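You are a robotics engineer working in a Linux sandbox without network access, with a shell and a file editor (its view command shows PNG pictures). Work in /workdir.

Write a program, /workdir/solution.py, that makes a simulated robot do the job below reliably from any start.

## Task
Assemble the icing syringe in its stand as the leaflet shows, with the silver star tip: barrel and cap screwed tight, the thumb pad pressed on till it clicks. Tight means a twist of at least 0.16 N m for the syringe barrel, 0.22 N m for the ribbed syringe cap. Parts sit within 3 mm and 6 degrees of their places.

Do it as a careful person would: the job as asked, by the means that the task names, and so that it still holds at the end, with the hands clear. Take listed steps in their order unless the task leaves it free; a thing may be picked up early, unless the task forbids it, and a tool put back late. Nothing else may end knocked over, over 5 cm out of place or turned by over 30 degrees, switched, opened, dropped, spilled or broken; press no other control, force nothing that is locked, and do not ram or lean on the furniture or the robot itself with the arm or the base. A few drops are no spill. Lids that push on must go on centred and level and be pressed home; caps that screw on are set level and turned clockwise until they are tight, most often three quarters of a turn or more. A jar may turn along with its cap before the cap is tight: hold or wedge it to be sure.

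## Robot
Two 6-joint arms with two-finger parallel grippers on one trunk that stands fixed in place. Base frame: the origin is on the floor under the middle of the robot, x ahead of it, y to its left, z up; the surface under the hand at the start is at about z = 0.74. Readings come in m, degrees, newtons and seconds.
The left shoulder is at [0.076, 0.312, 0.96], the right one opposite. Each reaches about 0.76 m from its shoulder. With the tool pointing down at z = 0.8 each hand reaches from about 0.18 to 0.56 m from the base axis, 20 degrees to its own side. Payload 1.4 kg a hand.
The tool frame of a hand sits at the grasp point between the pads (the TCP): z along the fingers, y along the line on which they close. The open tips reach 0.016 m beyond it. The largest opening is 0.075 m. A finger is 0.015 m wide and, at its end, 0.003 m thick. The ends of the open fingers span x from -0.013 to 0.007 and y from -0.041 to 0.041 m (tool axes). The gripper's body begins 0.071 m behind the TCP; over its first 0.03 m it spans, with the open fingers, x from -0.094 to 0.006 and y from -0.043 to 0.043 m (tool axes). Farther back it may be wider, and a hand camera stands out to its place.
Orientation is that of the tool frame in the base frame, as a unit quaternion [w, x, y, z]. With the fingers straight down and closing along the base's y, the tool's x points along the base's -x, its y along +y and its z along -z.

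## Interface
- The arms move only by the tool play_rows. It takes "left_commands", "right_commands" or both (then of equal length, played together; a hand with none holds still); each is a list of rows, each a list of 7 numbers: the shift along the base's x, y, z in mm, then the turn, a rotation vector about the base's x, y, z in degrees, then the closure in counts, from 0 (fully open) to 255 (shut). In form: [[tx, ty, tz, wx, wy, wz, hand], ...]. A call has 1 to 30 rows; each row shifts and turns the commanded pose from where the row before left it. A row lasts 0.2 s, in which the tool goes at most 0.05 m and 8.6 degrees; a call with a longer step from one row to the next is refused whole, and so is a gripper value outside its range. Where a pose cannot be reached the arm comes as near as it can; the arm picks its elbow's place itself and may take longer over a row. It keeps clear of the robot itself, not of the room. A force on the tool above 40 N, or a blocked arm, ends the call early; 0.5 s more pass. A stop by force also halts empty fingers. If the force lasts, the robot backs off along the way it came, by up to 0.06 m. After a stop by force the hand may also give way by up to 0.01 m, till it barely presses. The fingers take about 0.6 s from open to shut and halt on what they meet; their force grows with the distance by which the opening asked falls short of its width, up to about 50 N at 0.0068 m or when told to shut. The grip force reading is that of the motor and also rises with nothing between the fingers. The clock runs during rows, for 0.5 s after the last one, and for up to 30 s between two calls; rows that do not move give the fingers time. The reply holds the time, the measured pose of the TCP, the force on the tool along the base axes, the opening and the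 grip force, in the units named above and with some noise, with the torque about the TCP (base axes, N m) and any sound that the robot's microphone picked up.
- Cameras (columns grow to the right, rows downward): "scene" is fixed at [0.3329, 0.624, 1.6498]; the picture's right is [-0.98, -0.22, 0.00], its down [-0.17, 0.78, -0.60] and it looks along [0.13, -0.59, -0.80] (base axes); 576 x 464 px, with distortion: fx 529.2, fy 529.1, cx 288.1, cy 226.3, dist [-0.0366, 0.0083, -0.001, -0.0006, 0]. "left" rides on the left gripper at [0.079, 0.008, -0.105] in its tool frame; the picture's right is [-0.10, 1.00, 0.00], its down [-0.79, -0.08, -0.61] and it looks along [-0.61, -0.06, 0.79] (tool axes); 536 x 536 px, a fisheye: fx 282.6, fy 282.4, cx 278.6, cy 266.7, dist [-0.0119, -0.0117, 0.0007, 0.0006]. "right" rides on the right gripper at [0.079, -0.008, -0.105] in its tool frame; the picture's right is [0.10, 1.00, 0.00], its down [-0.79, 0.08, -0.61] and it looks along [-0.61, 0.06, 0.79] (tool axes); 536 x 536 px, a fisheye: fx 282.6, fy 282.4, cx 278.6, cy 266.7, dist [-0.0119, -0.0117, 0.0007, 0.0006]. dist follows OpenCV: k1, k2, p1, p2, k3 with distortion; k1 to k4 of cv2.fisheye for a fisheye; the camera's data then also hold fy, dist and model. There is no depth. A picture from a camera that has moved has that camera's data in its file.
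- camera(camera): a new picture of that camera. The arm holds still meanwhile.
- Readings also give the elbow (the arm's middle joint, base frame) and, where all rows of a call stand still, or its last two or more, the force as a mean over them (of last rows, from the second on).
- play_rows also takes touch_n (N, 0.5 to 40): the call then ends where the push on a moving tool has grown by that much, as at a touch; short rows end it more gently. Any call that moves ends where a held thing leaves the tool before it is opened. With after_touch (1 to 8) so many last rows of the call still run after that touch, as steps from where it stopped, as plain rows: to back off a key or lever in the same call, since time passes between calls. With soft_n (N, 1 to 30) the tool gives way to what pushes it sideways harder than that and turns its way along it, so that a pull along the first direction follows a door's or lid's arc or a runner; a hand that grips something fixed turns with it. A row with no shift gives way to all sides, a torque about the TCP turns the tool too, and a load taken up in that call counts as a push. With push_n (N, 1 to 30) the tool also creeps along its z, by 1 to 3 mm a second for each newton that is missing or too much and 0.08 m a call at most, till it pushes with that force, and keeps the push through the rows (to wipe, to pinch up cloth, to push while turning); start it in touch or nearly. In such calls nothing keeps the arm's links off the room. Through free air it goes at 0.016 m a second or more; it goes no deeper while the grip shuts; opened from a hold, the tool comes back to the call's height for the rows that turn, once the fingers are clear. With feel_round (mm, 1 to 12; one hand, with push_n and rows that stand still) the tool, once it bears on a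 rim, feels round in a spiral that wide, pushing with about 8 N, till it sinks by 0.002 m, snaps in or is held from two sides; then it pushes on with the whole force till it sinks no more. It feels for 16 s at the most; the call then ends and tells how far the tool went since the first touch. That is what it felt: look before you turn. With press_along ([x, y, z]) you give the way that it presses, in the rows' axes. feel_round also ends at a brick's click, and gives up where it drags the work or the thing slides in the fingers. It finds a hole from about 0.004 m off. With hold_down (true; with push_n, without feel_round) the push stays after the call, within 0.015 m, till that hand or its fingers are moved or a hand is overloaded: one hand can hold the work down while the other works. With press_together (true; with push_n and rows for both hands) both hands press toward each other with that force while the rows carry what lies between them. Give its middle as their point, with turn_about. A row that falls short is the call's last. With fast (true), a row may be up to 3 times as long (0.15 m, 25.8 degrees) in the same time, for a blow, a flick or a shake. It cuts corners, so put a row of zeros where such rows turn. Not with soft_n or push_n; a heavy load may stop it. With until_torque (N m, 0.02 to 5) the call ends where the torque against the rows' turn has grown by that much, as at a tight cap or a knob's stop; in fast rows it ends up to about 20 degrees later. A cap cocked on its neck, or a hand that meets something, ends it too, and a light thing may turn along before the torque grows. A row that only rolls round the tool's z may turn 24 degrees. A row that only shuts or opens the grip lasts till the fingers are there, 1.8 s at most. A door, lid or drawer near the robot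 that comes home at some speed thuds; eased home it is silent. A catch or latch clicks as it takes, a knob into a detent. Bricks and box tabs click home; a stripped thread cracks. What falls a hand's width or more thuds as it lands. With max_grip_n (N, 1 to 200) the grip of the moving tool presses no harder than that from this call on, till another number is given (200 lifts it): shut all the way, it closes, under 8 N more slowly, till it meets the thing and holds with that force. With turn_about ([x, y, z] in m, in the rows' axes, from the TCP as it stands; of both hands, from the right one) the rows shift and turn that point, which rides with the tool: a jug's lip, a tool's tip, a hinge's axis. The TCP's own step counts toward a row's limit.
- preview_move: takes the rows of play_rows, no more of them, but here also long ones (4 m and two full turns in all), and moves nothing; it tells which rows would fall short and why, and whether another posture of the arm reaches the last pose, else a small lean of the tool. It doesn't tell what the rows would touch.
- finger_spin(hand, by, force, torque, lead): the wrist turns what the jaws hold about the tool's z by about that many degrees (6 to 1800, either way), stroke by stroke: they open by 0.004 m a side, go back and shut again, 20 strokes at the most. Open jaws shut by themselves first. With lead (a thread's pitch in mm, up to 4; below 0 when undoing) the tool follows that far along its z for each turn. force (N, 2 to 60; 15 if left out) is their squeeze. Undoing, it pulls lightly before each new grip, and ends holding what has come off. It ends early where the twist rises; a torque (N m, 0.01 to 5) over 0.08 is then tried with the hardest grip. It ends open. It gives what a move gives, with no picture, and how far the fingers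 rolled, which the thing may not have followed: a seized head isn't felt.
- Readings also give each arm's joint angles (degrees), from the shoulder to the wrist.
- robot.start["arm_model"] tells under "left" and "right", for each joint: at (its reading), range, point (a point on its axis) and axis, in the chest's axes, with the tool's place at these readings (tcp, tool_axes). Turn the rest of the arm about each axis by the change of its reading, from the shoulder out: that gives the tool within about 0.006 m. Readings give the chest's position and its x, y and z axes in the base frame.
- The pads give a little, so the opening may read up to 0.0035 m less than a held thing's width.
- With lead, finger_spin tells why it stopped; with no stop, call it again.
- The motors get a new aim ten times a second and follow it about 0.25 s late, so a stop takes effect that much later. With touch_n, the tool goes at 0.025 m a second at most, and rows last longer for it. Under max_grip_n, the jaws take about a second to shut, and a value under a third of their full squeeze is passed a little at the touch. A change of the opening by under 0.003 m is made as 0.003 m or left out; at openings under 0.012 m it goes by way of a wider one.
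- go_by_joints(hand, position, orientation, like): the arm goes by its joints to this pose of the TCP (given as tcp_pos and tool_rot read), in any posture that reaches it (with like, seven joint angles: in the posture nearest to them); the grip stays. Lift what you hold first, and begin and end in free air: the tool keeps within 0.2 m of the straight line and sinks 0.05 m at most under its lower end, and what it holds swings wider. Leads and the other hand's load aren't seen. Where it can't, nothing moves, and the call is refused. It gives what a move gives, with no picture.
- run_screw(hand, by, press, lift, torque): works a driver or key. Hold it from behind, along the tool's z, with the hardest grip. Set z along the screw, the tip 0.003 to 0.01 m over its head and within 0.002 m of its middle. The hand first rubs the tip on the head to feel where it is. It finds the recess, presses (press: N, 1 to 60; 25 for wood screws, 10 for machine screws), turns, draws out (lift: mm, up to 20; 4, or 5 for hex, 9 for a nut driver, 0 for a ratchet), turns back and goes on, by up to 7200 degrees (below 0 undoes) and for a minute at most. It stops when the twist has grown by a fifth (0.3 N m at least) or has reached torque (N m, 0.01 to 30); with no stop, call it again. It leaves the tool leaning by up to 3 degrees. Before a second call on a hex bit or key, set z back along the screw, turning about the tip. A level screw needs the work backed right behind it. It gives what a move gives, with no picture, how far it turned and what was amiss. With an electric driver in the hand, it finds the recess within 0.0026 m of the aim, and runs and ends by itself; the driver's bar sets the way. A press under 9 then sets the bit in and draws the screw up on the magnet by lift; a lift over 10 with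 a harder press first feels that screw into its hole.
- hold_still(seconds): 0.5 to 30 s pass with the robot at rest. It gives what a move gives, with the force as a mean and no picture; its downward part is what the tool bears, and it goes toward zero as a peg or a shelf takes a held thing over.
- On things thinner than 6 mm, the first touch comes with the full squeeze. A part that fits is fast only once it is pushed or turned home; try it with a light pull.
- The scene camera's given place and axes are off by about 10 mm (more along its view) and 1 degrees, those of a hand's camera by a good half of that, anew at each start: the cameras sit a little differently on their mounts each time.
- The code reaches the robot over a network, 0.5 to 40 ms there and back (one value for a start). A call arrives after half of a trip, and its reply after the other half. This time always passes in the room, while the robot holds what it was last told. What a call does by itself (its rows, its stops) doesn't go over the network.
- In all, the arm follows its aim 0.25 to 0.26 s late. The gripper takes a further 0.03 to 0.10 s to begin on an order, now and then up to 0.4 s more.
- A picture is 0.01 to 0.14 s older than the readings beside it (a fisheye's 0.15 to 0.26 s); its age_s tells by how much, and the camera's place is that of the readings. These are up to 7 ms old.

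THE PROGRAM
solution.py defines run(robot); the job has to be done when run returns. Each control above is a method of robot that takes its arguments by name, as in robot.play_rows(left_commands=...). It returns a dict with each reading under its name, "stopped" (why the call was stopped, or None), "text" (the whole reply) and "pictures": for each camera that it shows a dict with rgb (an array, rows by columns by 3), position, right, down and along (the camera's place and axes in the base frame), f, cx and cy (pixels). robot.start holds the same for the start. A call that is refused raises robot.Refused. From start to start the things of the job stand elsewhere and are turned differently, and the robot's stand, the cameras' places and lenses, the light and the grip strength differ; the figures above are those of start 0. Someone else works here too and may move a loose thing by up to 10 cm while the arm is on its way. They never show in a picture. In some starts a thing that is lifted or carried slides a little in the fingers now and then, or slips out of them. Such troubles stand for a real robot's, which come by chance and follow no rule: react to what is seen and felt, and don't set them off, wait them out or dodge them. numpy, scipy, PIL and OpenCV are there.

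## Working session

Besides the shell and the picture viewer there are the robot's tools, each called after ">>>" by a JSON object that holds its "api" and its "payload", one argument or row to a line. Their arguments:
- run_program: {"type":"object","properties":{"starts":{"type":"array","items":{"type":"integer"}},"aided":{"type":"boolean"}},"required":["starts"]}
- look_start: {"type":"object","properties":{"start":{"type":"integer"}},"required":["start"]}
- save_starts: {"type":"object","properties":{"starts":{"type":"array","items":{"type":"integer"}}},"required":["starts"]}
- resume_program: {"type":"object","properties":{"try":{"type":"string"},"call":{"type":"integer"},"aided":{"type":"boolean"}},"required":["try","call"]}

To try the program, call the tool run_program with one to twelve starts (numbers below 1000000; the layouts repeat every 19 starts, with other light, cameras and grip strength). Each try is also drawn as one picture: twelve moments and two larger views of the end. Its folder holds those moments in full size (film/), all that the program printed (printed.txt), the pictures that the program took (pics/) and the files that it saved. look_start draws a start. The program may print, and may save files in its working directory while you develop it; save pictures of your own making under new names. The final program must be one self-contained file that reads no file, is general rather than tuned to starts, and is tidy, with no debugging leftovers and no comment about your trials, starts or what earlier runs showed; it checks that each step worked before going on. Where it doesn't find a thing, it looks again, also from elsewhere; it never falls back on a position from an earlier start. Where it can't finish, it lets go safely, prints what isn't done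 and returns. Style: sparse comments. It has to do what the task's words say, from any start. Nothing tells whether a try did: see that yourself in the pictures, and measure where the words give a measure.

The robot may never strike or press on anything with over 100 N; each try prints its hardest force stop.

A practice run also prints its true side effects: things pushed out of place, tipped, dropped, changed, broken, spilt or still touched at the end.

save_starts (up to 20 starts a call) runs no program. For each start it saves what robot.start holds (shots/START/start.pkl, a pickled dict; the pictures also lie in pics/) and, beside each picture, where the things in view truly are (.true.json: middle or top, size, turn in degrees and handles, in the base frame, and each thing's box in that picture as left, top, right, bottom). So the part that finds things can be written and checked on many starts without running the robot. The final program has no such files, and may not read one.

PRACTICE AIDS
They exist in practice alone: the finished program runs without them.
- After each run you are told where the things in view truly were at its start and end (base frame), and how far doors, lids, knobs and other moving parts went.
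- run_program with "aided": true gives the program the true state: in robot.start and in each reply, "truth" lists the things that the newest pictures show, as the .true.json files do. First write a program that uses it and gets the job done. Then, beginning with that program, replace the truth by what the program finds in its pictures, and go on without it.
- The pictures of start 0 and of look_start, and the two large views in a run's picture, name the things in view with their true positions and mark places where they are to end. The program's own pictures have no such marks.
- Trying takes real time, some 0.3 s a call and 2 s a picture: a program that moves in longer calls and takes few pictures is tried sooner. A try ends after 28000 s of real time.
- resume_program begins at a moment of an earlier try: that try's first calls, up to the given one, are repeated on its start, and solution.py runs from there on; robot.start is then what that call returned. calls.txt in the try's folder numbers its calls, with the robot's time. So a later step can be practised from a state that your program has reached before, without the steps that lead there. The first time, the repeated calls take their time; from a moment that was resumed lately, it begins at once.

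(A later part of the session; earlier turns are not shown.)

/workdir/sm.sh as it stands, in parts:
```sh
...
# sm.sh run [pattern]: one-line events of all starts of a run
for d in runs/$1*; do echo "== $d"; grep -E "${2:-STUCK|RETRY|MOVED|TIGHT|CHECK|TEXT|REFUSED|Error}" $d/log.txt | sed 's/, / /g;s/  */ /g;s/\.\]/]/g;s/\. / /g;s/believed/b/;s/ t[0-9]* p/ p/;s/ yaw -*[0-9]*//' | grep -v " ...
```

>>> {"api": "run_program", "payload": {
  "starts": [52,74,71,93,91,90,109,112],
  "aided": true
}}

```text
start 52: the program ran to its end; ended at 158 s after 124 calls; force stops 0; side effects: syringe cream broken; picture: runs/062_start52/film.png
truly, at the start (base frame, m): syringe stand middle [0.533, 0.01, 0.782], turned -1.0 degrees; six-sided syringe nose middle [0.438, 0.228, 0.761], turned 60.0 degrees; collared star tip middle [0.482, 0.143, 0.776], turned -132.0 degrees; chilled buttercream roll middle [0.63, 0.347, 0.756], turned 91.0 degrees; syringe plunger middle [0.499, -0.12, 0.792], turned 22.0 degrees; winged finger grip middle [0.522, -0.203, 0.754], turned -30.0 degrees; syringe barrel middle [0.487, 0.379, 0.772], turned -46.0 degrees; ribbed syringe cap middle [0.514, -0.322, 0.758], turned 139.0 degrees; thumb pad middle [0.563, -0.396, 0.76], turned 170.0 degrees; collared plain tip middle [0.522, 0.237, 0.781], turned -90.0 degrees
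truly, at the end (base frame, m): syringe stand middle [0.533, 0.01, 0.782], turned -1.0 degrees; six-sided syringe nose middle [0.438, 0.228, 0.761], turned 60.0 degrees; collared star tip middle [0.482, 0.143, 0.776], turned -132.0 degrees; chilled buttercream roll middle [0.63, 0.346, 0.756], turned 91.0 degrees; syringe plunger middle [0.499, -0.12, 0.792], turned 22.0 degrees; winged finger grip middle [0.522, -0.203, 0.754], turned -30.0 degrees; syringe barrel middle [0.487, 0.379, 0.772], turned -46.0 degrees; ribbed syringe cap middle [0.514, -0.322, 0.758], turned 139.0 degrees; thumb pad middle [0.563, -0.396, 0.76], turned 170.0 degrees; collared plain tip middle [0.522, 0.237, 0.781], turned -90.0 degrees; syringe parts board middle [0.522, 0.0, 0.763], turned -90.0 degrees

start 74: the program ran to its end; ended at 171 s after 123 calls; force stops 0; side effects: syringe cream broken; picture: runs/062_start74/film.png
truly, at the start (base frame, m): syringe stand middle [0.559, 0.056, 0.78], turned -47.0 degrees; six-sided syringe nose middle [0.408, 0.12, 0.765], turned -11.0 degrees; collared star tip middle [0.392, 0.271, 0.766], turned -6.0 degrees; chilled buttercream roll middle [0.588, 0.312, 0.756], turned -90.0 degrees; syringe plunger middle [0.502, -0.193, 0.792], turned -31.0 degrees; winged finger grip middle [0.403, -0.227, 0.754], turned 103.0 degrees; syringe barrel middle [0.461, 0.378, 0.768], turned 129.0 degrees; ribbed syringe cap middle [0.539, -0.26, 0.758], turned 160.0 degrees; thumb pad middle [0.499, -0.42, 0.76], turned 73.0 degrees; collared plain tip middle [0.472, 0.187, 0.781], turned -90.0 degrees; syringe parts board middle [0.472, -0.05, 0.763], turned -90.0 degrees
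truly, at the end (base frame, m): syringe stand middle [0.559, 0.056, 0.78], turned -47.0 degrees; six-sided syringe nose middle [0.408, 0.12, 0.765], turned -11.0 degrees; collared star tip middle [0.392, 0.271, 0.766], turned -6.0 degrees; chilled buttercream roll middle [0.589, 0.312, 0.756], turned -90.0 degrees; syringe plunger middle [0.502, -0.193, 0.792], turned -31.0 degrees; winged finger grip middle [0.403, -0.227, 0.754], turned 103.0 degrees; syringe barrel middle [0.461, 0.378, 0.768], turned 129.0 degrees; ribbed syringe cap middle [0.539, -0.26, 0.758], turned 160.0 degrees; thumb pad middle [0.499, -0.42, 0.76], turned 73.0 degrees; collared plain tip middle [0.472, 0.187, 0.781], turned -90.0 degrees; syringe parts board middle [0.472, -0.05, 0.763], turned -90.0 degrees

start 71: the program ran to its end; ended at 190 s after 160 calls; force stops 0; side effects: syringe cream broken; picture: runs/062_start71/film.png
truly, at the start (base frame, m): syringe stand middle [0.533, 0.01, 0.782], turned -1.0 degrees; six-sided syringe nose middle [0.438, 0.228, 0.761], turned 60.0 degrees; collared star tip middle [0.482, 0.143, 0.776], turned -132.0 degrees; chilled buttercream roll middle [0.63, 0.347, 0.756], turned 91.0 degrees; syringe plunger middle [0.499, -0.12, 0.792], turned 22.0 degrees; winged finger grip middle [0.522, -0.203, 0.754], turned -30.0 degrees; syringe barrel middle [0.487, 0.379, 0.772], turned -46.0 degrees; ribbed syringe cap middle [0.514, -0.322, 0.758], turned 139.0 degrees; thumb pad middle [0.563, -0.396, 0.76], turned 170.0 degrees; collared plain tip middle [0.522, 0.237, 0.781], turned -90.0 degrees
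truly, at the end (base frame, m): syringe stand middle [0.533, 0.01, 0.782], turned -1.0 degrees; six-sided syringe nose middle [0.438, 0.228, 0.761], turned 60.0 degrees; collared star tip middle [0.482, 0.143, 0.776], turned -132.0 degrees; chilled buttercream roll middle [0.631, 0.346, 0.756], turned 91.0 degrees; syringe plunger middle [0.499, -0.12, 0.792], turned 22.0 degrees; winged finger grip middle [0.522, -0.203, 0.754], turned -30.0 degrees; syringe barrel middle [0.487, 0.379, 0.772], turned -46.0 degrees; ribbed syringe cap middle [0.514, -0.322, 0.758], turned 139.0 degrees; thumb pad middle [0.563, -0.396, 0.76], turned 170.0 degrees; collared plain tip middle [0.522, 0.237, 0.781], turned -90.0 degrees; syringe parts board middle [0.522, 0.0, 0.763], turned -90.0 degrees

start 93: the program ran to its end; ended at 186 s after 152 calls; force stops 0; side effects: syringe cream broken; picture: runs/062_start93/film.png
truly, at the start (base frame, m): syringe stand middle [0.559, 0.056, 0.78], turned -47.0 degrees; six-sided syringe nose middle [0.408, 0.12, 0.765], turned -11.0 degrees; collared star tip middle [0.392, 0.271, 0.766], turned -6.0 degrees; chilled buttercream roll middle [0.588, 0.312, 0.756], turned -90.0 degrees; syringe plunger middle [0.502, -0.193, 0.792], turned -31.0 degrees; winged finger grip middle [0.403, -0.227, 0.754], turned 103.0 degrees; syringe barrel middle [0.461, 0.378, 0.768], turned 129.0 degrees; ribbed syringe cap middle [0.539, -0.26, 0.758], turned 160.0 degrees; thumb pad middle [0.499, -0.42, 0.76], turned 73.0 degrees; collared plain tip middle [0.472, 0.187, 0.781], turned -90.0 degrees; syringe parts board middle [0.472, -0.05, 0.763], turned -90.0 degrees
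truly, at the end (base frame, m): syringe stand middle [0.559, 0.056, 0.78], turned -47.0 degrees; six-sided syringe nose middle [0.408, 0.12, 0.765], turned -11.0 degrees; chilled buttercream roll middle [0.588, 0.312, 0.756], turned -90.0 degrees; syringe plunger middle [0.502, -0.193, 0.792], turned -31.0 degrees; winged finger grip middle [0.403, -0.227, 0.754], turned 103.0 degrees; syringe barrel middle [0.461, 0.378, 0.768], turned 129.0 degrees; ribbed syringe cap middle [0.539, -0.26, 0.758], turned 160.0 degrees; thumb pad middle [0.499, -0.42, 0.76], turned 73.0 degrees; collared plain tip middle [0.472, 0.187, 0.781], turned -90.0 degrees; syringe parts board middle [0.472, -0.05, 0.763], turned -90.0 degrees

start 91: the program ran to its end; ended at 157 s after 110 calls; force stops 0; side effects: syringe cream broken; picture: runs/062_start91/film.png
truly, at the start (base frame, m): syringe stand middle [0.522, 0.05, 0.782], turned -90.0 degrees; six-sided syringe nose middle [0.442, 0.283, 0.762], turned 87.0 degrees; collared star tip middle [0.406, 0.335, 0.749], turned 82.0 degrees; chilled buttercream roll middle [0.507, 0.498, 0.756], turned 179.0 degrees; syringe plunger middle [0.582, -0.053, 0.792], turned -46.0 degrees; winged finger grip middle [0.463, -0.224, 0.754], turned -30.0 degrees; syringe barrel middle [0.588, 0.361, 0.772], turned -133.0 degrees; ribbed syringe cap middle [0.581, -0.257, 0.758], turned -142.0 degrees; thumb pad middle [0.584, -0.362, 0.751], turned 75.0 degrees; collared plain tip middle [0.522, 0.287, 0.781], turned -90.0 degrees
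truly, at the end (base frame, m): syringe stand middle [0.522, 0.05, 0.782], turned -90.0 degrees; six-sided syringe nose middle [0.442, 0.283, 0.762], turned 87.0 degrees; collared star tip middle [0.406, 0.335, 0.749], turned 82.0 degrees; chilled buttercream roll middle [0.506, 0.499, 0.756], turned 179.0 degrees; syringe plunger middle [0.582, -0.053, 0.792], turned -46.0 degrees; winged finger grip middle [0.463, -0.224, 0.754], turned -30.0 degrees; syringe barrel middle [0.588, 0.361, 0.772], turned -133.0 degrees; ribbed syringe cap middle [0.581, -0.257, 0.758], turned -142.0 degrees; thumb pad middle [0.584, -0.362, 0.751], turned 75.0 degrees; collared plain tip middle [0.522, 0.287, 0.781], turned -90.0 degrees; syringe parts board middle [0.522, 0.05, 0.763], turned -90.0 degrees

start 90: the program ran to its end; ended at 164 s after 120 calls; force stops 0; side effects: syringe cream broken; picture: runs/062_start90/film.png
truly, at the start (base frame, m): syringe stand middle [0.533, 0.01, 0.782], turned -1.0 degrees; six-sided syringe nose middle [0.438, 0.228, 0.761], turned 60.0 degrees; collared star tip middle [0.482, 0.143, 0.776], turned -132.0 degrees; chilled buttercream roll middle [0.63, 0.347, 0.756], turned 91.0 degrees; syringe plunger middle [0.499, -0.12, 0.792], turned 22.0 degrees; winged finger grip middle [0.522, -0.203, 0.754], turned -30.0 degrees; syringe barrel middle [0.487, 0.379, 0.772], turned -46.0 degrees; ribbed syringe cap middle [0.514, -0.322, 0.758], turned 139.0 degrees; thumb pad middle [0.563, -0.396, 0.76], turned 170.0 degrees; collared plain tip middle [0.522, 0.237, 0.781], turned -90.0 degrees; syringe parts board middle [0.522, 0.0, 0.763], turned -90.0 degrees
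truly, at the end (base frame, m): syringe stand middle [0.533, 0.01, 0.782], turned -1.0 degrees; six-sided syringe nose middle [0.438, 0.228, 0.761], turned 60.0 degrees; collared star tip middle [0.482, 0.143, 0.776], turned -132.0 degrees; chilled buttercream roll middle [0.63, 0.346, 0.756], turned 91.0 degrees; syringe plunger middle [0.499, -0.12, 0.792], turned 22.0 degrees; winged finger grip middle [0.522, -0.203, 0.754], turned -30.0 degrees; syringe barrel middle [0.487, 0.379, 0.772], turned -46.0 degrees; ribbed syringe cap middle [0.514, -0.322, 0.758], turned 139.0 degrees; thumb pad middle [0.563, -0.396, 0.76], turned 170.0 degrees; collared plain tip middle [0.522, 0.237, 0.781], turned -90.0 degrees; syringe parts board middle [0.522, 0.0, 0.763], turned -90.0 degrees

start 109: the program ran to its end; ended at 364 s after 110 calls; force stops 0; side effects: syringe cream broken; picture: runs/062_start109/film.png
truly, at the start (base frame, m): syringe stand middle [0.533, 0.01, 0.782], turned -1.0 degrees; six-sided syringe nose middle [0.438, 0.228, 0.761], turned 60.0 degrees; collared star tip middle [0.482, 0.143, 0.776], turned -132.0 degrees; chilled buttercream roll middle [0.63, 0.347, 0.756], turned 91.0 degrees; syringe plunger middle [0.499, -0.12, 0.792], turned 22.0 degrees; winged finger grip middle [0.522, -0.203, 0.754], turned -30.0 degrees; syringe barrel middle [0.487, 0.379, 0.772], turned -46.0 degrees; ribbed syringe cap middle [0.514, -0.322, 0.758], turned 139.0 degrees; thumb pad middle [0.563, -0.396, 0.76], turned 170.0 degrees; syringe parts board middle [0.522, 0.0, 0.763], turned -90.0 degrees; collared plain tip middle [0.522, 0.237, 0.781], turned -90.0 degrees
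truly, at the end (base frame, m): syringe stand middle [0.533, 0.01, 0.782], turned -1.0 degrees; six-sided syringe nose middle [0.438, 0.228, 0.761], turned 60.0 degrees; collared star tip middle [0.482, 0.143, 0.776], turned -132.0 degrees; chilled buttercream roll middle [0.63, 0.347, 0.756], turned 90.0 degrees; syringe plunger middle [0.499, -0.12, 0.792], turned 22.0 degrees; winged finger grip middle [0.522, -0.203, 0.754], turned -30.0 degrees; syringe barrel middle [0.487, 0.379, 0.772], turned -46.0 degrees; ribbed syringe cap middle [0.514, -0.322, 0.758], turned 139.0 degrees; thumb pad middle [0.563, -0.396, 0.76], turned 170.0 degrees; collared plain tip middle [0.522, 0.237, 0.781], turned -90.0 degrees; syringe parts board middle [0.522, 0.0, 0.763], turned -90.0 degrees

start 112: the program ran to its end; ended at 354 s after 110 calls; force stops 0; side effects: none; picture: runs/062_start112/film.png
truly, at the start (base frame, m): syringe stand middle [0.559, 0.056, 0.78], turned -47.0 degrees; six-sided syringe nose middle [0.408, 0.12, 0.765], turned -11.0 degrees; collared star tip middle [0.392, 0.271, 0.766], turned -6.0 degrees; chilled buttercream roll middle [0.588, 0.312, 0.756], turned -90.0 degrees; syringe plunger middle [0.502, -0.193, 0.792], turned -31.0 degrees; winged finger grip middle [0.403, -0.227, 0.754], turned 103.0 degrees; syringe barrel middle [0.461, 0.378, 0.768], turned 129.0 degrees; ribbed syringe cap middle [0.539, -0.26, 0.758], turned 160.0 degrees; thumb pad middle [0.499, -0.42, 0.76], turned 73.0 degrees; collared plain tip middle [0.472, 0.187, 0.781], turned -90.0 degrees; syringe parts board middle [0.472, -0.05, 0.763], turned -90.0 degrees
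truly, at the end (base frame, m): syringe stand middle [0.559, 0.056, 0.78], turned -47.0 degrees; six-sided syringe nose middle [0.408, 0.12, 0.765], turned -11.0 degrees; collared star tip middle [0.392, 0.271, 0.766], turned -6.0 degrees; chilled buttercream roll middle [0.588, 0.311, 0.756], turned -90.0 degrees; syringe plunger middle [0.502, -0.193, 0.792], turned -31.0 degrees; winged finger grip middle [0.403, -0.227, 0.754], turned 103.0 degrees; syringe barrel middle [0.461, 0.378, 0.768], turned 129.0 degrees; ribbed syringe cap middle [0.539, -0.26, 0.758], turned 160.0 degrees; thumb pad middle [0.499, -0.42, 0.76], turned 73.0 degrees; collared plain tip middle [0.472, 0.187, 0.781], turned -90.0 degrees; syringe parts board middle [0.472, -0.05, 0.763], turned -90.0 degrees
```

```bash
cd /workdir
for s in 52 74 71 93 91 90 109 112; do grep -E "MODE" runs/062_start$s/log.txt | sed 's/.*MODE//' | cut -c1-$([ $s -gt 100 ] && echo 400 || echo 200); done
```

```text
 F 29.3/1.6 29.5/1.6 29.6/0.4 29.0/0.1 29.0/0.1 29.0/0.1 29.0/0.0 29.0/0.1 29.0/0.0 29.0/0.0 29.0/0.0 29.0/0.0 29.0/0.0 29.0/0.1 29.0/0.0 29.0/0.0 29.0/0.1 29.0/0.1 29.0/0.1 29.0/0.1 29.0/0.1 29.0/0.1
 F 29.3/1.1 29.5/1.7 29.5/0.3 30.5/0.0 30.5/0.3 28.3/2.5 29.5/1.4 29.5/0.8 29.7/1.1 28.0/1.8 29.3/1.9 29.5/1.1 29.5/1.2 27.8/2.5 28.0/2.3 29.0/1.4 29.3/1.2 29.5/0.7 29.7/1.4 28.3/2.0 29.5/1.0 29.5/0.9
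 G 29.3/1.1 29.5/0.2 29.6/0.8 27.9/2.3 28.2/1.3 29.4/0.8 29.5/1.1 29.1/0.1 29.1/0.0 29.1/0.0 29.1/0.1 29.1/0.2 29.1/0.1 29.1/0.1 29.1/0.0 29.1/0.0 29.1/0.1 29.1/0.1 29.1/0.1 29.1/0.1 29.1/0.1 29.1/0.1
 G 29.3/1.2 29.7/0.1 29.7/0.1 29.7/0.0 29.7/0.0 29.7/0.0 29.7/0.1 29.7/0.0 29.7/0.0 29.7/0.1 29.7/0.1 29.7/0.1 29.7/0.0 29.7/0.1 29.7/0.0 29.7/0.1 29.7/0.1 29.7/0.0 29.7/0.2 29.7/0.0 29.7/0.1 29.7/0.1
 I 29.3/1.9! 29.4/1.6 29.5/0.3 28.0/2.6 29.3/1.7 29.5/1.2 28.0/1.8 29.3/1.4! 29.4/0.8 29.5/1.3 28.0/2.6 29.3/1.2! 29.4/0.7 29.5/0.9 28.1/2.6 29.3/0.9 29.5/1.1! 28.1/2.0 29.4/0.6 29.5/0.5 28.0/2.2 29.3
 I 29.2/1.5 29.4/1.0! 29.6/0.9 29.0/0.1 29.0/0.1 29.0/0.1 29.0/0.0 29.0/0.1 29.0/0.1 29.0/0.1 29.0/0.0 29.0/0.0 29.0/0.0 29.0/0.1 29.0/0.0 29.0/0.2 29.0/0.0 29.0/0.0 29.0/0.1 29.0/0.1 29.0/0.1 29.0/0.
 J 28.8/6.7 29.5/0.2 30.7/0.0 30.7/0.1 30.7/0.0 30.7/0.1 30.7/0.2 30.7/0.0 30.7/0.1 30.7/0.1 30.7/0.1 30.7/0.1 30.7/0.1 30.7/0.1 30.7/0.1 30.7/0.0 30.7/0.2 30.7/0.1 30.7/0.0 30.7/0.0 30.7/0.0 30.7/0.1 30.7/0.1 30.7/0.0 30.7/0.0 30.7/0.1 30.7/0.1 30.7/0.1 30.7/0.0 30.7/0.2 30.7/0.0 29.5/0.0 30.7/0.0 30.7/0.2 30.7/0.1 30.7/0.0 30.7/0.0 30.7/0.0 30.7/0.1 30.7/0.0
 J 29.7/0.0 30.5/0.0 30.5/0.0 30.5/0.0 30.5/0.0 30.5/0.1 30.5/0.0 30.5/0.0 30.5/0.1 30.5/0.1 30.5/0.1 30.5/0.0 30.5/0.2 30.5/0.0 30.5/0.0 30.5/0.0 30.5/0.1 30.5/0.0 30.5/0.2 30.5/0.1 30.5/0.1 30.5/0.0 30.5/0.1 30.5/0.1 30.5/0.2 30.5/0.1 30.5/0.0 30.5/0.0 30.5/0.1 30.5/0.1 30.5/0.1 30.5/0.1 30.5/0.0 30.5/0.0 30.5/0.0 30.5/0.1 30.5/0.0 30.5/0.0 30.5/0.1 30.5/0.0
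```

```bash
cd /workdir && ls && grep -n "take_hold" -r src && grep -n "SQUEEZE" -r src && sed -n 1,140p src/work.py
```

```text
__pycache__
board.pkl
build.py
bundle.pkl
dims.json
dv.py
e1.py
ed.py
ex.py
final.py
final_v1.py
final_v2.py
kin.py
lg.sh
models.py
mont.py
off.py
ov.py
ovm.py
pics
pl.py
runs
rv.py
shots
sm.sh
sol_dev.py
solution.py
src
src_v1
src_v2
src_v3
src_v4
src_v5
src_v6
src_v7
src_v8
start0
sv.py
t1.py
t10.py
t11.py
t12.py
t13.py
t14.py
t15.py
t16.py
t17.py
t18.py
t19.py
t2.py
t20.py
t21.py
t22.py
t23.py
t24.py
t25.py
t26.py
t27.py
t28.py
t29.py
t3.py
t30.py
t31.py
t32.py
t33.py
t34.py
t35.py
t36.py
t37.py
t38.py
t39.py
t4.py
t40.py
t41.py
t42.py
t5.py
t6.py
t7.py
t8.py
t9.py
t_board.py
t_bundle.py
t_dims.py
t_finger.py
t_show.py
truth.py
v
x.py
x_grip.py
x_grip2.py
x_grip3.py
x_grip4.py
x_grip5.py
src/work.py:109:    def take_hold(arm, thing):
src/work.py:141:        self.take_hold(arm, thing)
src/work.py:7:SQUEEZE = {'roll': 1, 'stand': 50, 'grip': 45}
src/work.py:112:            arm.set_gap(0, SQUEEZE.get(thing.name, 25))
from scene import *
from grasp import *

SURVEY = np.array([(0.47, 0.5, 0.93, 12), (0.48, 0.3, 0.93, 12), (0.47, 0.08, 0.93, 12), (0.33, 0.12, 0.94, 0),
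                   (0.27, 0.43, 0.97, 0)])
ELSEWHERE = np.array([(0, 0, 0, 0), (-0.04, 0.09, -0.01, -8), (0.04, -0.03, -0.02, 12)])
SQUEEZE = {'roll': 1, 'stand': 50, 'grip': 45}
FAINT = {'barrel': 0.65, 'tip': 0.75, 'stand': 0.75}


class Worker:
    """Looks for parts, picks them up and puts them down."""

    def __init__(self, robot):
        self.scene, self.surveys = Scene(robot), 0

    def look(self, arm, *things, doubt=False, least=0.3):
        """Take a picture. The given things have to show where they are believed to be, or close by."""
        scene = self.scene
        if arm.held:
            arm.held.loosen(spread(0.4, 2) if arm.heavy else spread(0.15, 0.4))
        for thing in scene.things.values():
            if thing.name in RESTS and thing.parent is scene['board']:
                rolls = abs(thing.pose[2, 2]) < 0.7
                thing.loosen(spread([0.6, 0.6, 0.1], 0.7) if rolls else spread(0.05, 0.05))
        view = scene.see(arm, scene.prepare(arm, arm.picture()))
        for thing in things:
            if thing.name in view.sightings and view.sightings[thing.name].count > (45 if thing.name == 'stand' else 8):
                share = lambda: view.sightings[thing.name].score / FAINT.get(thing.name, 1)
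                if share() < (0.9 if thing is arm.held else 0.7):
                    scene.reconsider(arm, view, thing, scene.nearby(view, thing), scene.freedom(thing), 10)
                if share() < 0.5 and thing is arm.held:
                    scene.reconsider(arm, view, thing, scene.nearby(view, thing, 100), scene.freedom(thing), 10)
                if share() < 0.9 and thing is arm.held and thing.name == 'barrel':
                    scene.reconsider(arm, view, thing, thing.pose @ RINGS, scene.freedom(thing))
                if thing.name in (*PIVOTS, 'stand') and (doubt or share() < 0.7 and thing is arm.held and thing.colour != 'odd'):
                    scene.reconsider(arm, view, thing, [thing.pose], spread(3, 5))
                    others = mirages(thing, view.pose[:3, 3]) if thing.size < 0.03 and doubt else []
                    scene.reconsider(arm, view, thing, rivals(thing, thing.pose)[1:] + others, spread(3, 5))
                note('   watch', thing.name, share(), view.sightings[thing.name].count)
                thing.shown = share()
                if share() < least:
                    raise Stuck('the %s is not where it was' % thing.name)
        return view

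    def travel(self, arm, T, least=-0.005):
        if arm.gripping and not arm.held:
            self.let_go(arm)
            self.withdraw(arm)
        (q, slack), room = arm.solve(T), Room(self.scene, arm)
        if slack < 0 or room.clearance(q[None])[0] < least:
            raise Stuck('the %s hand cannot get to where it is needed' % arm.side)
        if abs(q - arm.q).max() > rad(1.5) and not arm.follow(room.route(q)):
            raise Stuck('the %s arm was stopped on its way' % arm.side)

    def hover(self, arm, x, y, z, lean):
        p = np.array([x, y * arm.sign, z])
        d = p - arm.chain.base
        self.travel(arm, pose(leaning(0.5 * deg(np.arctan2(d[1], d[0])), lean), p), 0.015)

    def park(self, arm):
        self.hover(arm, *SURVEY[-1])

    def straight(self, arm, T, step=0.008):
        path, slack = arm.line(T, step)
        if slack < -1 or not arm.follow(path):
            raise Stuck('the %s arm cannot go straight on' % arm.side)

    def lift(self, arm, height):
        T = shifted(arm.pose, height * Z)
        self.straight(arm, T if arm.solve(T)[1] > 2 else tipped(arm, T, 8), 0.005)

    def withdraw(self, arm):
        """Back the hand off along its fingers, and farther if it still straddles something tall."""
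        backs = arm.pose @ pose(p=np.outer(np.arange(0.005, 0.09 if arm.pose[2, 2] < -0.7 else 0.05, 0.01), -Z))
        backs = backs[np.minimum.accumulate(arm.solve(backs)[1]) > 0]
        if len(backs):
            clear = Room(self.scene, arm).around(backs, 0) > 0.012
            clear[:4], clear[-1] = False, True
            self.straight(arm, backs[np.argmax(clear)])

    def onlookers(self, point):
        """Bring one hand after the other to where it sees a point from close by."""
        for arm in sorted(self.scene.arms, key=lambda arm: norm(point - arm.chain.base)):
            R = np.array([outward(arm, point, lean) for lean in (25, 40, 10)])
            for T in pose(R, point - R @ [0, 0, 0.06]):
                with suppress(Stuck):
                    self.park(self.scene.other(arm))
                    self.travel(arm, T, 0.01)
                    yield arm
                    break

    def survey(self):
        """Look over the whole table, from other places each time, and find the loose parts."""
        views, shift = [], ELSEWHERE[self.surveys % len(ELSEWHERE)]
        self.surveys += 1
        for arm in self.scene.arms:
            self.park(arm)
        for arm in self.scene.arms:
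            for stop in SURVEY[:-1] + shift:
                with suppress(Stuck):
                    self.hover(arm, *stop)
                    views.append(self.look(arm))
            self.park(arm)
            views.append(self.look(arm))
        self.scene.locate(views)

    @staticmethod
    def take_hold(arm, thing):
        """Shut the fingers. On the soft roll they shut as gently as they can, and again if they stop at a mere touch."""
        for tries_left in range(7)[::-1]:
            arm.set_gap(0, SQUEEZE.get(thing.name, 25))
            note('  shut', arm.gap, arm.reply[arm.side + '_grasp_force'])
            if thing.name != 'roll' or arm.gap < 0.0292 or not tries_left:
                return
            arm.set_gap(0.036 + 0.0015 * tries_left)

    def pick(self, thing, arm, G, width):
        """Take a part up. Gives False if from close by it turns out to lie otherwise than was thought."""
        arm.set_gap(width + PLAY)
        self.park(self.scene.other(arm))
        planned = thing.pose @ G
        thing.failed.append(planned)
        self.travel(arm, planned @ BACK)
        self.look(arm, thing, doubt=True, least=0.55 if len(thing.failed) == 1 else 0.3)
        least = np.clip(0.62 * thing.shown, 0.3, 0.5)
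        for back in (0.015, 0):
            if thing.name not in FOLD:
                G = max(pose(spin(Z, rad(np.arange(-20, 21)))) @ G, key=lambda G: np.sum((thing.pose @ G * planned)[:3, :3]))
            T = thing.pose @ G
            moved, cramped = offset(planned, T), crowding(Room(self.scene, arm, [thing]), T[None], width + PLAY, -0.003)
            if norm(moved[:3]) > 0.012 or norm(moved[3:]) > rad(12) or cramped >= NEVER or arm.solve(T)[1] < 1:
                note('MOVED', moved, cramped, arm.solve(T)[1])
                self.withdraw(arm)
                thing.failed.pop()
                return False
            self.straight(arm, T @ pose(p=-back * Z), 0.004 + 0.25 * back)
            self.look(arm, thing, least=least)
        arm.settle(thing.pose @ G, (thing.pose @ G)[:3, 3], spread([1.5, 1.5, 1.2], 2))
        note('  settled', offset(thing.pose @ G, arm.pose))grep: src/__pycache__/work.cpython-313.pyc: binary file matches
grep: src/__pycache__/work.cpython-313.pyc: binary file matches
```

```bash
cd /workdir && sed -n 140,260p src/work.py && cat ed.py && cat sol_dev.py && wc -l src/*.py final.py
```

```text
        note('  settled', offset(thing.pose @ G, arm.pose))
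        self.take_hold(arm, thing)
        note('  gap', arm.gap, width, arm.reply[arm.side + '_grasp_force'])
        if not -0.0055 - 0.004 * (thing.name == 'roll') < arm.gap - width < 0.004:
            arm.set_gap(max(width, arm.gap) + PLAY)
            raise Stuck('the fingers did not get hold of the %s' % thing.name)
        self.scene.attach(thing, arm, G)
        arm.width = arm.gap
        rested = thing.centre[2]
        for inward in (0, 0, 0.02, 0.03, 0.04):
            nearer = inward * unit((arm.chain.base - thing.centre) * [1, 1, 0])
            self.straight(arm, shifted(arm.pose, 0.03 * Z + nearer))
            self.look(arm, thing)
            note('  in hand', offset(inv(G), inv(arm.pose) @ thing.pose), 'gap', arm.gap, 'up', thing.centre[2] - rested)
            if thing.centre[2] > rested + 0.02:
                thing.failed.clear()
                return True
        raise Stuck('the %s does not come up' % thing.name)

    def tool_for(self, arm, T):
        return T @ inv(arm.held.pose) @ arm.pose

    def set_down(self, arm, T):
        thing = arm.held
        self.travel(arm, self.tool_for(arm, shifted(T, 0.03 * Z)))
        self.look(arm, thing)
        self.straight(arm, self.tool_for(arm, shifted(T, 0.006 * Z)))
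        self.look(arm, thing)
        self.straight(arm, self.tool_for(arm, shifted(T, -(0.009 if arm.heavy else 0.003) * Z)), 0.003)
        note('  down', offset(T, thing.pose))
        self.let_go(arm)
        self.scene.lay(thing, thing.pose, spread(2, 3))
        self.withdraw(arm)
        self.look(arm, thing)
        note('  left', offset(T, thing.pose))

    def let_go(self, arm):
        if arm.held:
            arm.held.put(arm.held.pose, spread(2, 3), self.scene['board'])
        arm.held = None
        self.scene.belief.fade(arm.sag, 0, NONE)
        arm.relax()
        arm.set_gap(arm.gap + PLAY + 0.002)

    @staticmethod
    def require(thing):
        if not thing.known:
            raise Stuck('the %s was not found' % thing.name)
        return thing

    def bring(self, thing, goal, regrip=False):
        """Get the part into a hand that can take it to the goal. Gives the arm and the part's pose there."""
        plan = Plan(self.scene, thing, goal)
        for _ in range(8):
            arm = thing.parent
            if arm not in self.scene.arms:
                try:
                    arm, G, width = plan.pick()
                except Stuck:
                    for arm in self.onlookers(thing.centre):
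                        self.look(arm, thing, doubt=True)
                    arm, G, width = plan.pick()
                note('pick', thing.name, arm.side, plan.cost, 'beta', angle(G[:3, 2], -Z), apply(G, [0, 0, 0]))
                regrip = False
                if not self.pick(thing, arm, G, width):
                    continue
            T, final = plan.place(arm, regrip)
            note('place', final, plan.cost)
            if final:
                return arm, T
            self.set_down(arm, T)
        raise Stuck('no useful grip on the %s was found' % thing.name)
def sub(f,a,b):
    f='/workdir/src/'+f+'.py';s=open(f).read();assert s.count(a)==1,(f,a,s.count(a));open(f,'w').write(s.replace(a,b))
def between(f,a,b,new):
    f='/workdir/src/'+f+'.py';s=open(f).read();assert s.count(a)==1,(f,a,s.count(a));i=s.index(a);j=s.index(b,i) if b else len(s);open(f,'w').write(s[:i]+new+s[j:])
import sys,os
os.environ['OMP_NUM_THREADS']=os.environ['OPENBLAS_NUM_THREADS']='1'
sys.path[:0]=['/workdir/src']
from devlog import *
from job import *
import job
FROM=None;UPTO='pad'
def run(robot):
    robot=begin(robot);names=list(SEATS)
    if FROM: w=restore('/workdir/runs/%s/ck_%s.pkl'%FROM,robot);names=names[names.index(FROM[1]):]
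    else: w=Dev.job=Job(robot)
    try:
        for n in names[:names.index(UPTO)+1]:
            checkpoint(w,n);w.do(n);note('DONE',n,tru(w.scene,n))
    except Stuck as e: print('NOT DONE',n,e);note('GAVE UP',n,e)
    w.finish();print(final(w))
   212 src/arm.py
   169 src/belief.py
    72 src/chain.py
   100 src/devlog.py
   154 src/find.py
    95 src/geo.py
   237 src/grasp.py
    82 src/hand.py
   391 src/job.py
    21 src/lens.py
    50 src/parts.py
   106 src/route.py
   156 src/scene.py
   120 src/shape.py
   132 src/view.py
   211 src/work.py
  2167 final.py
  4475 total
```

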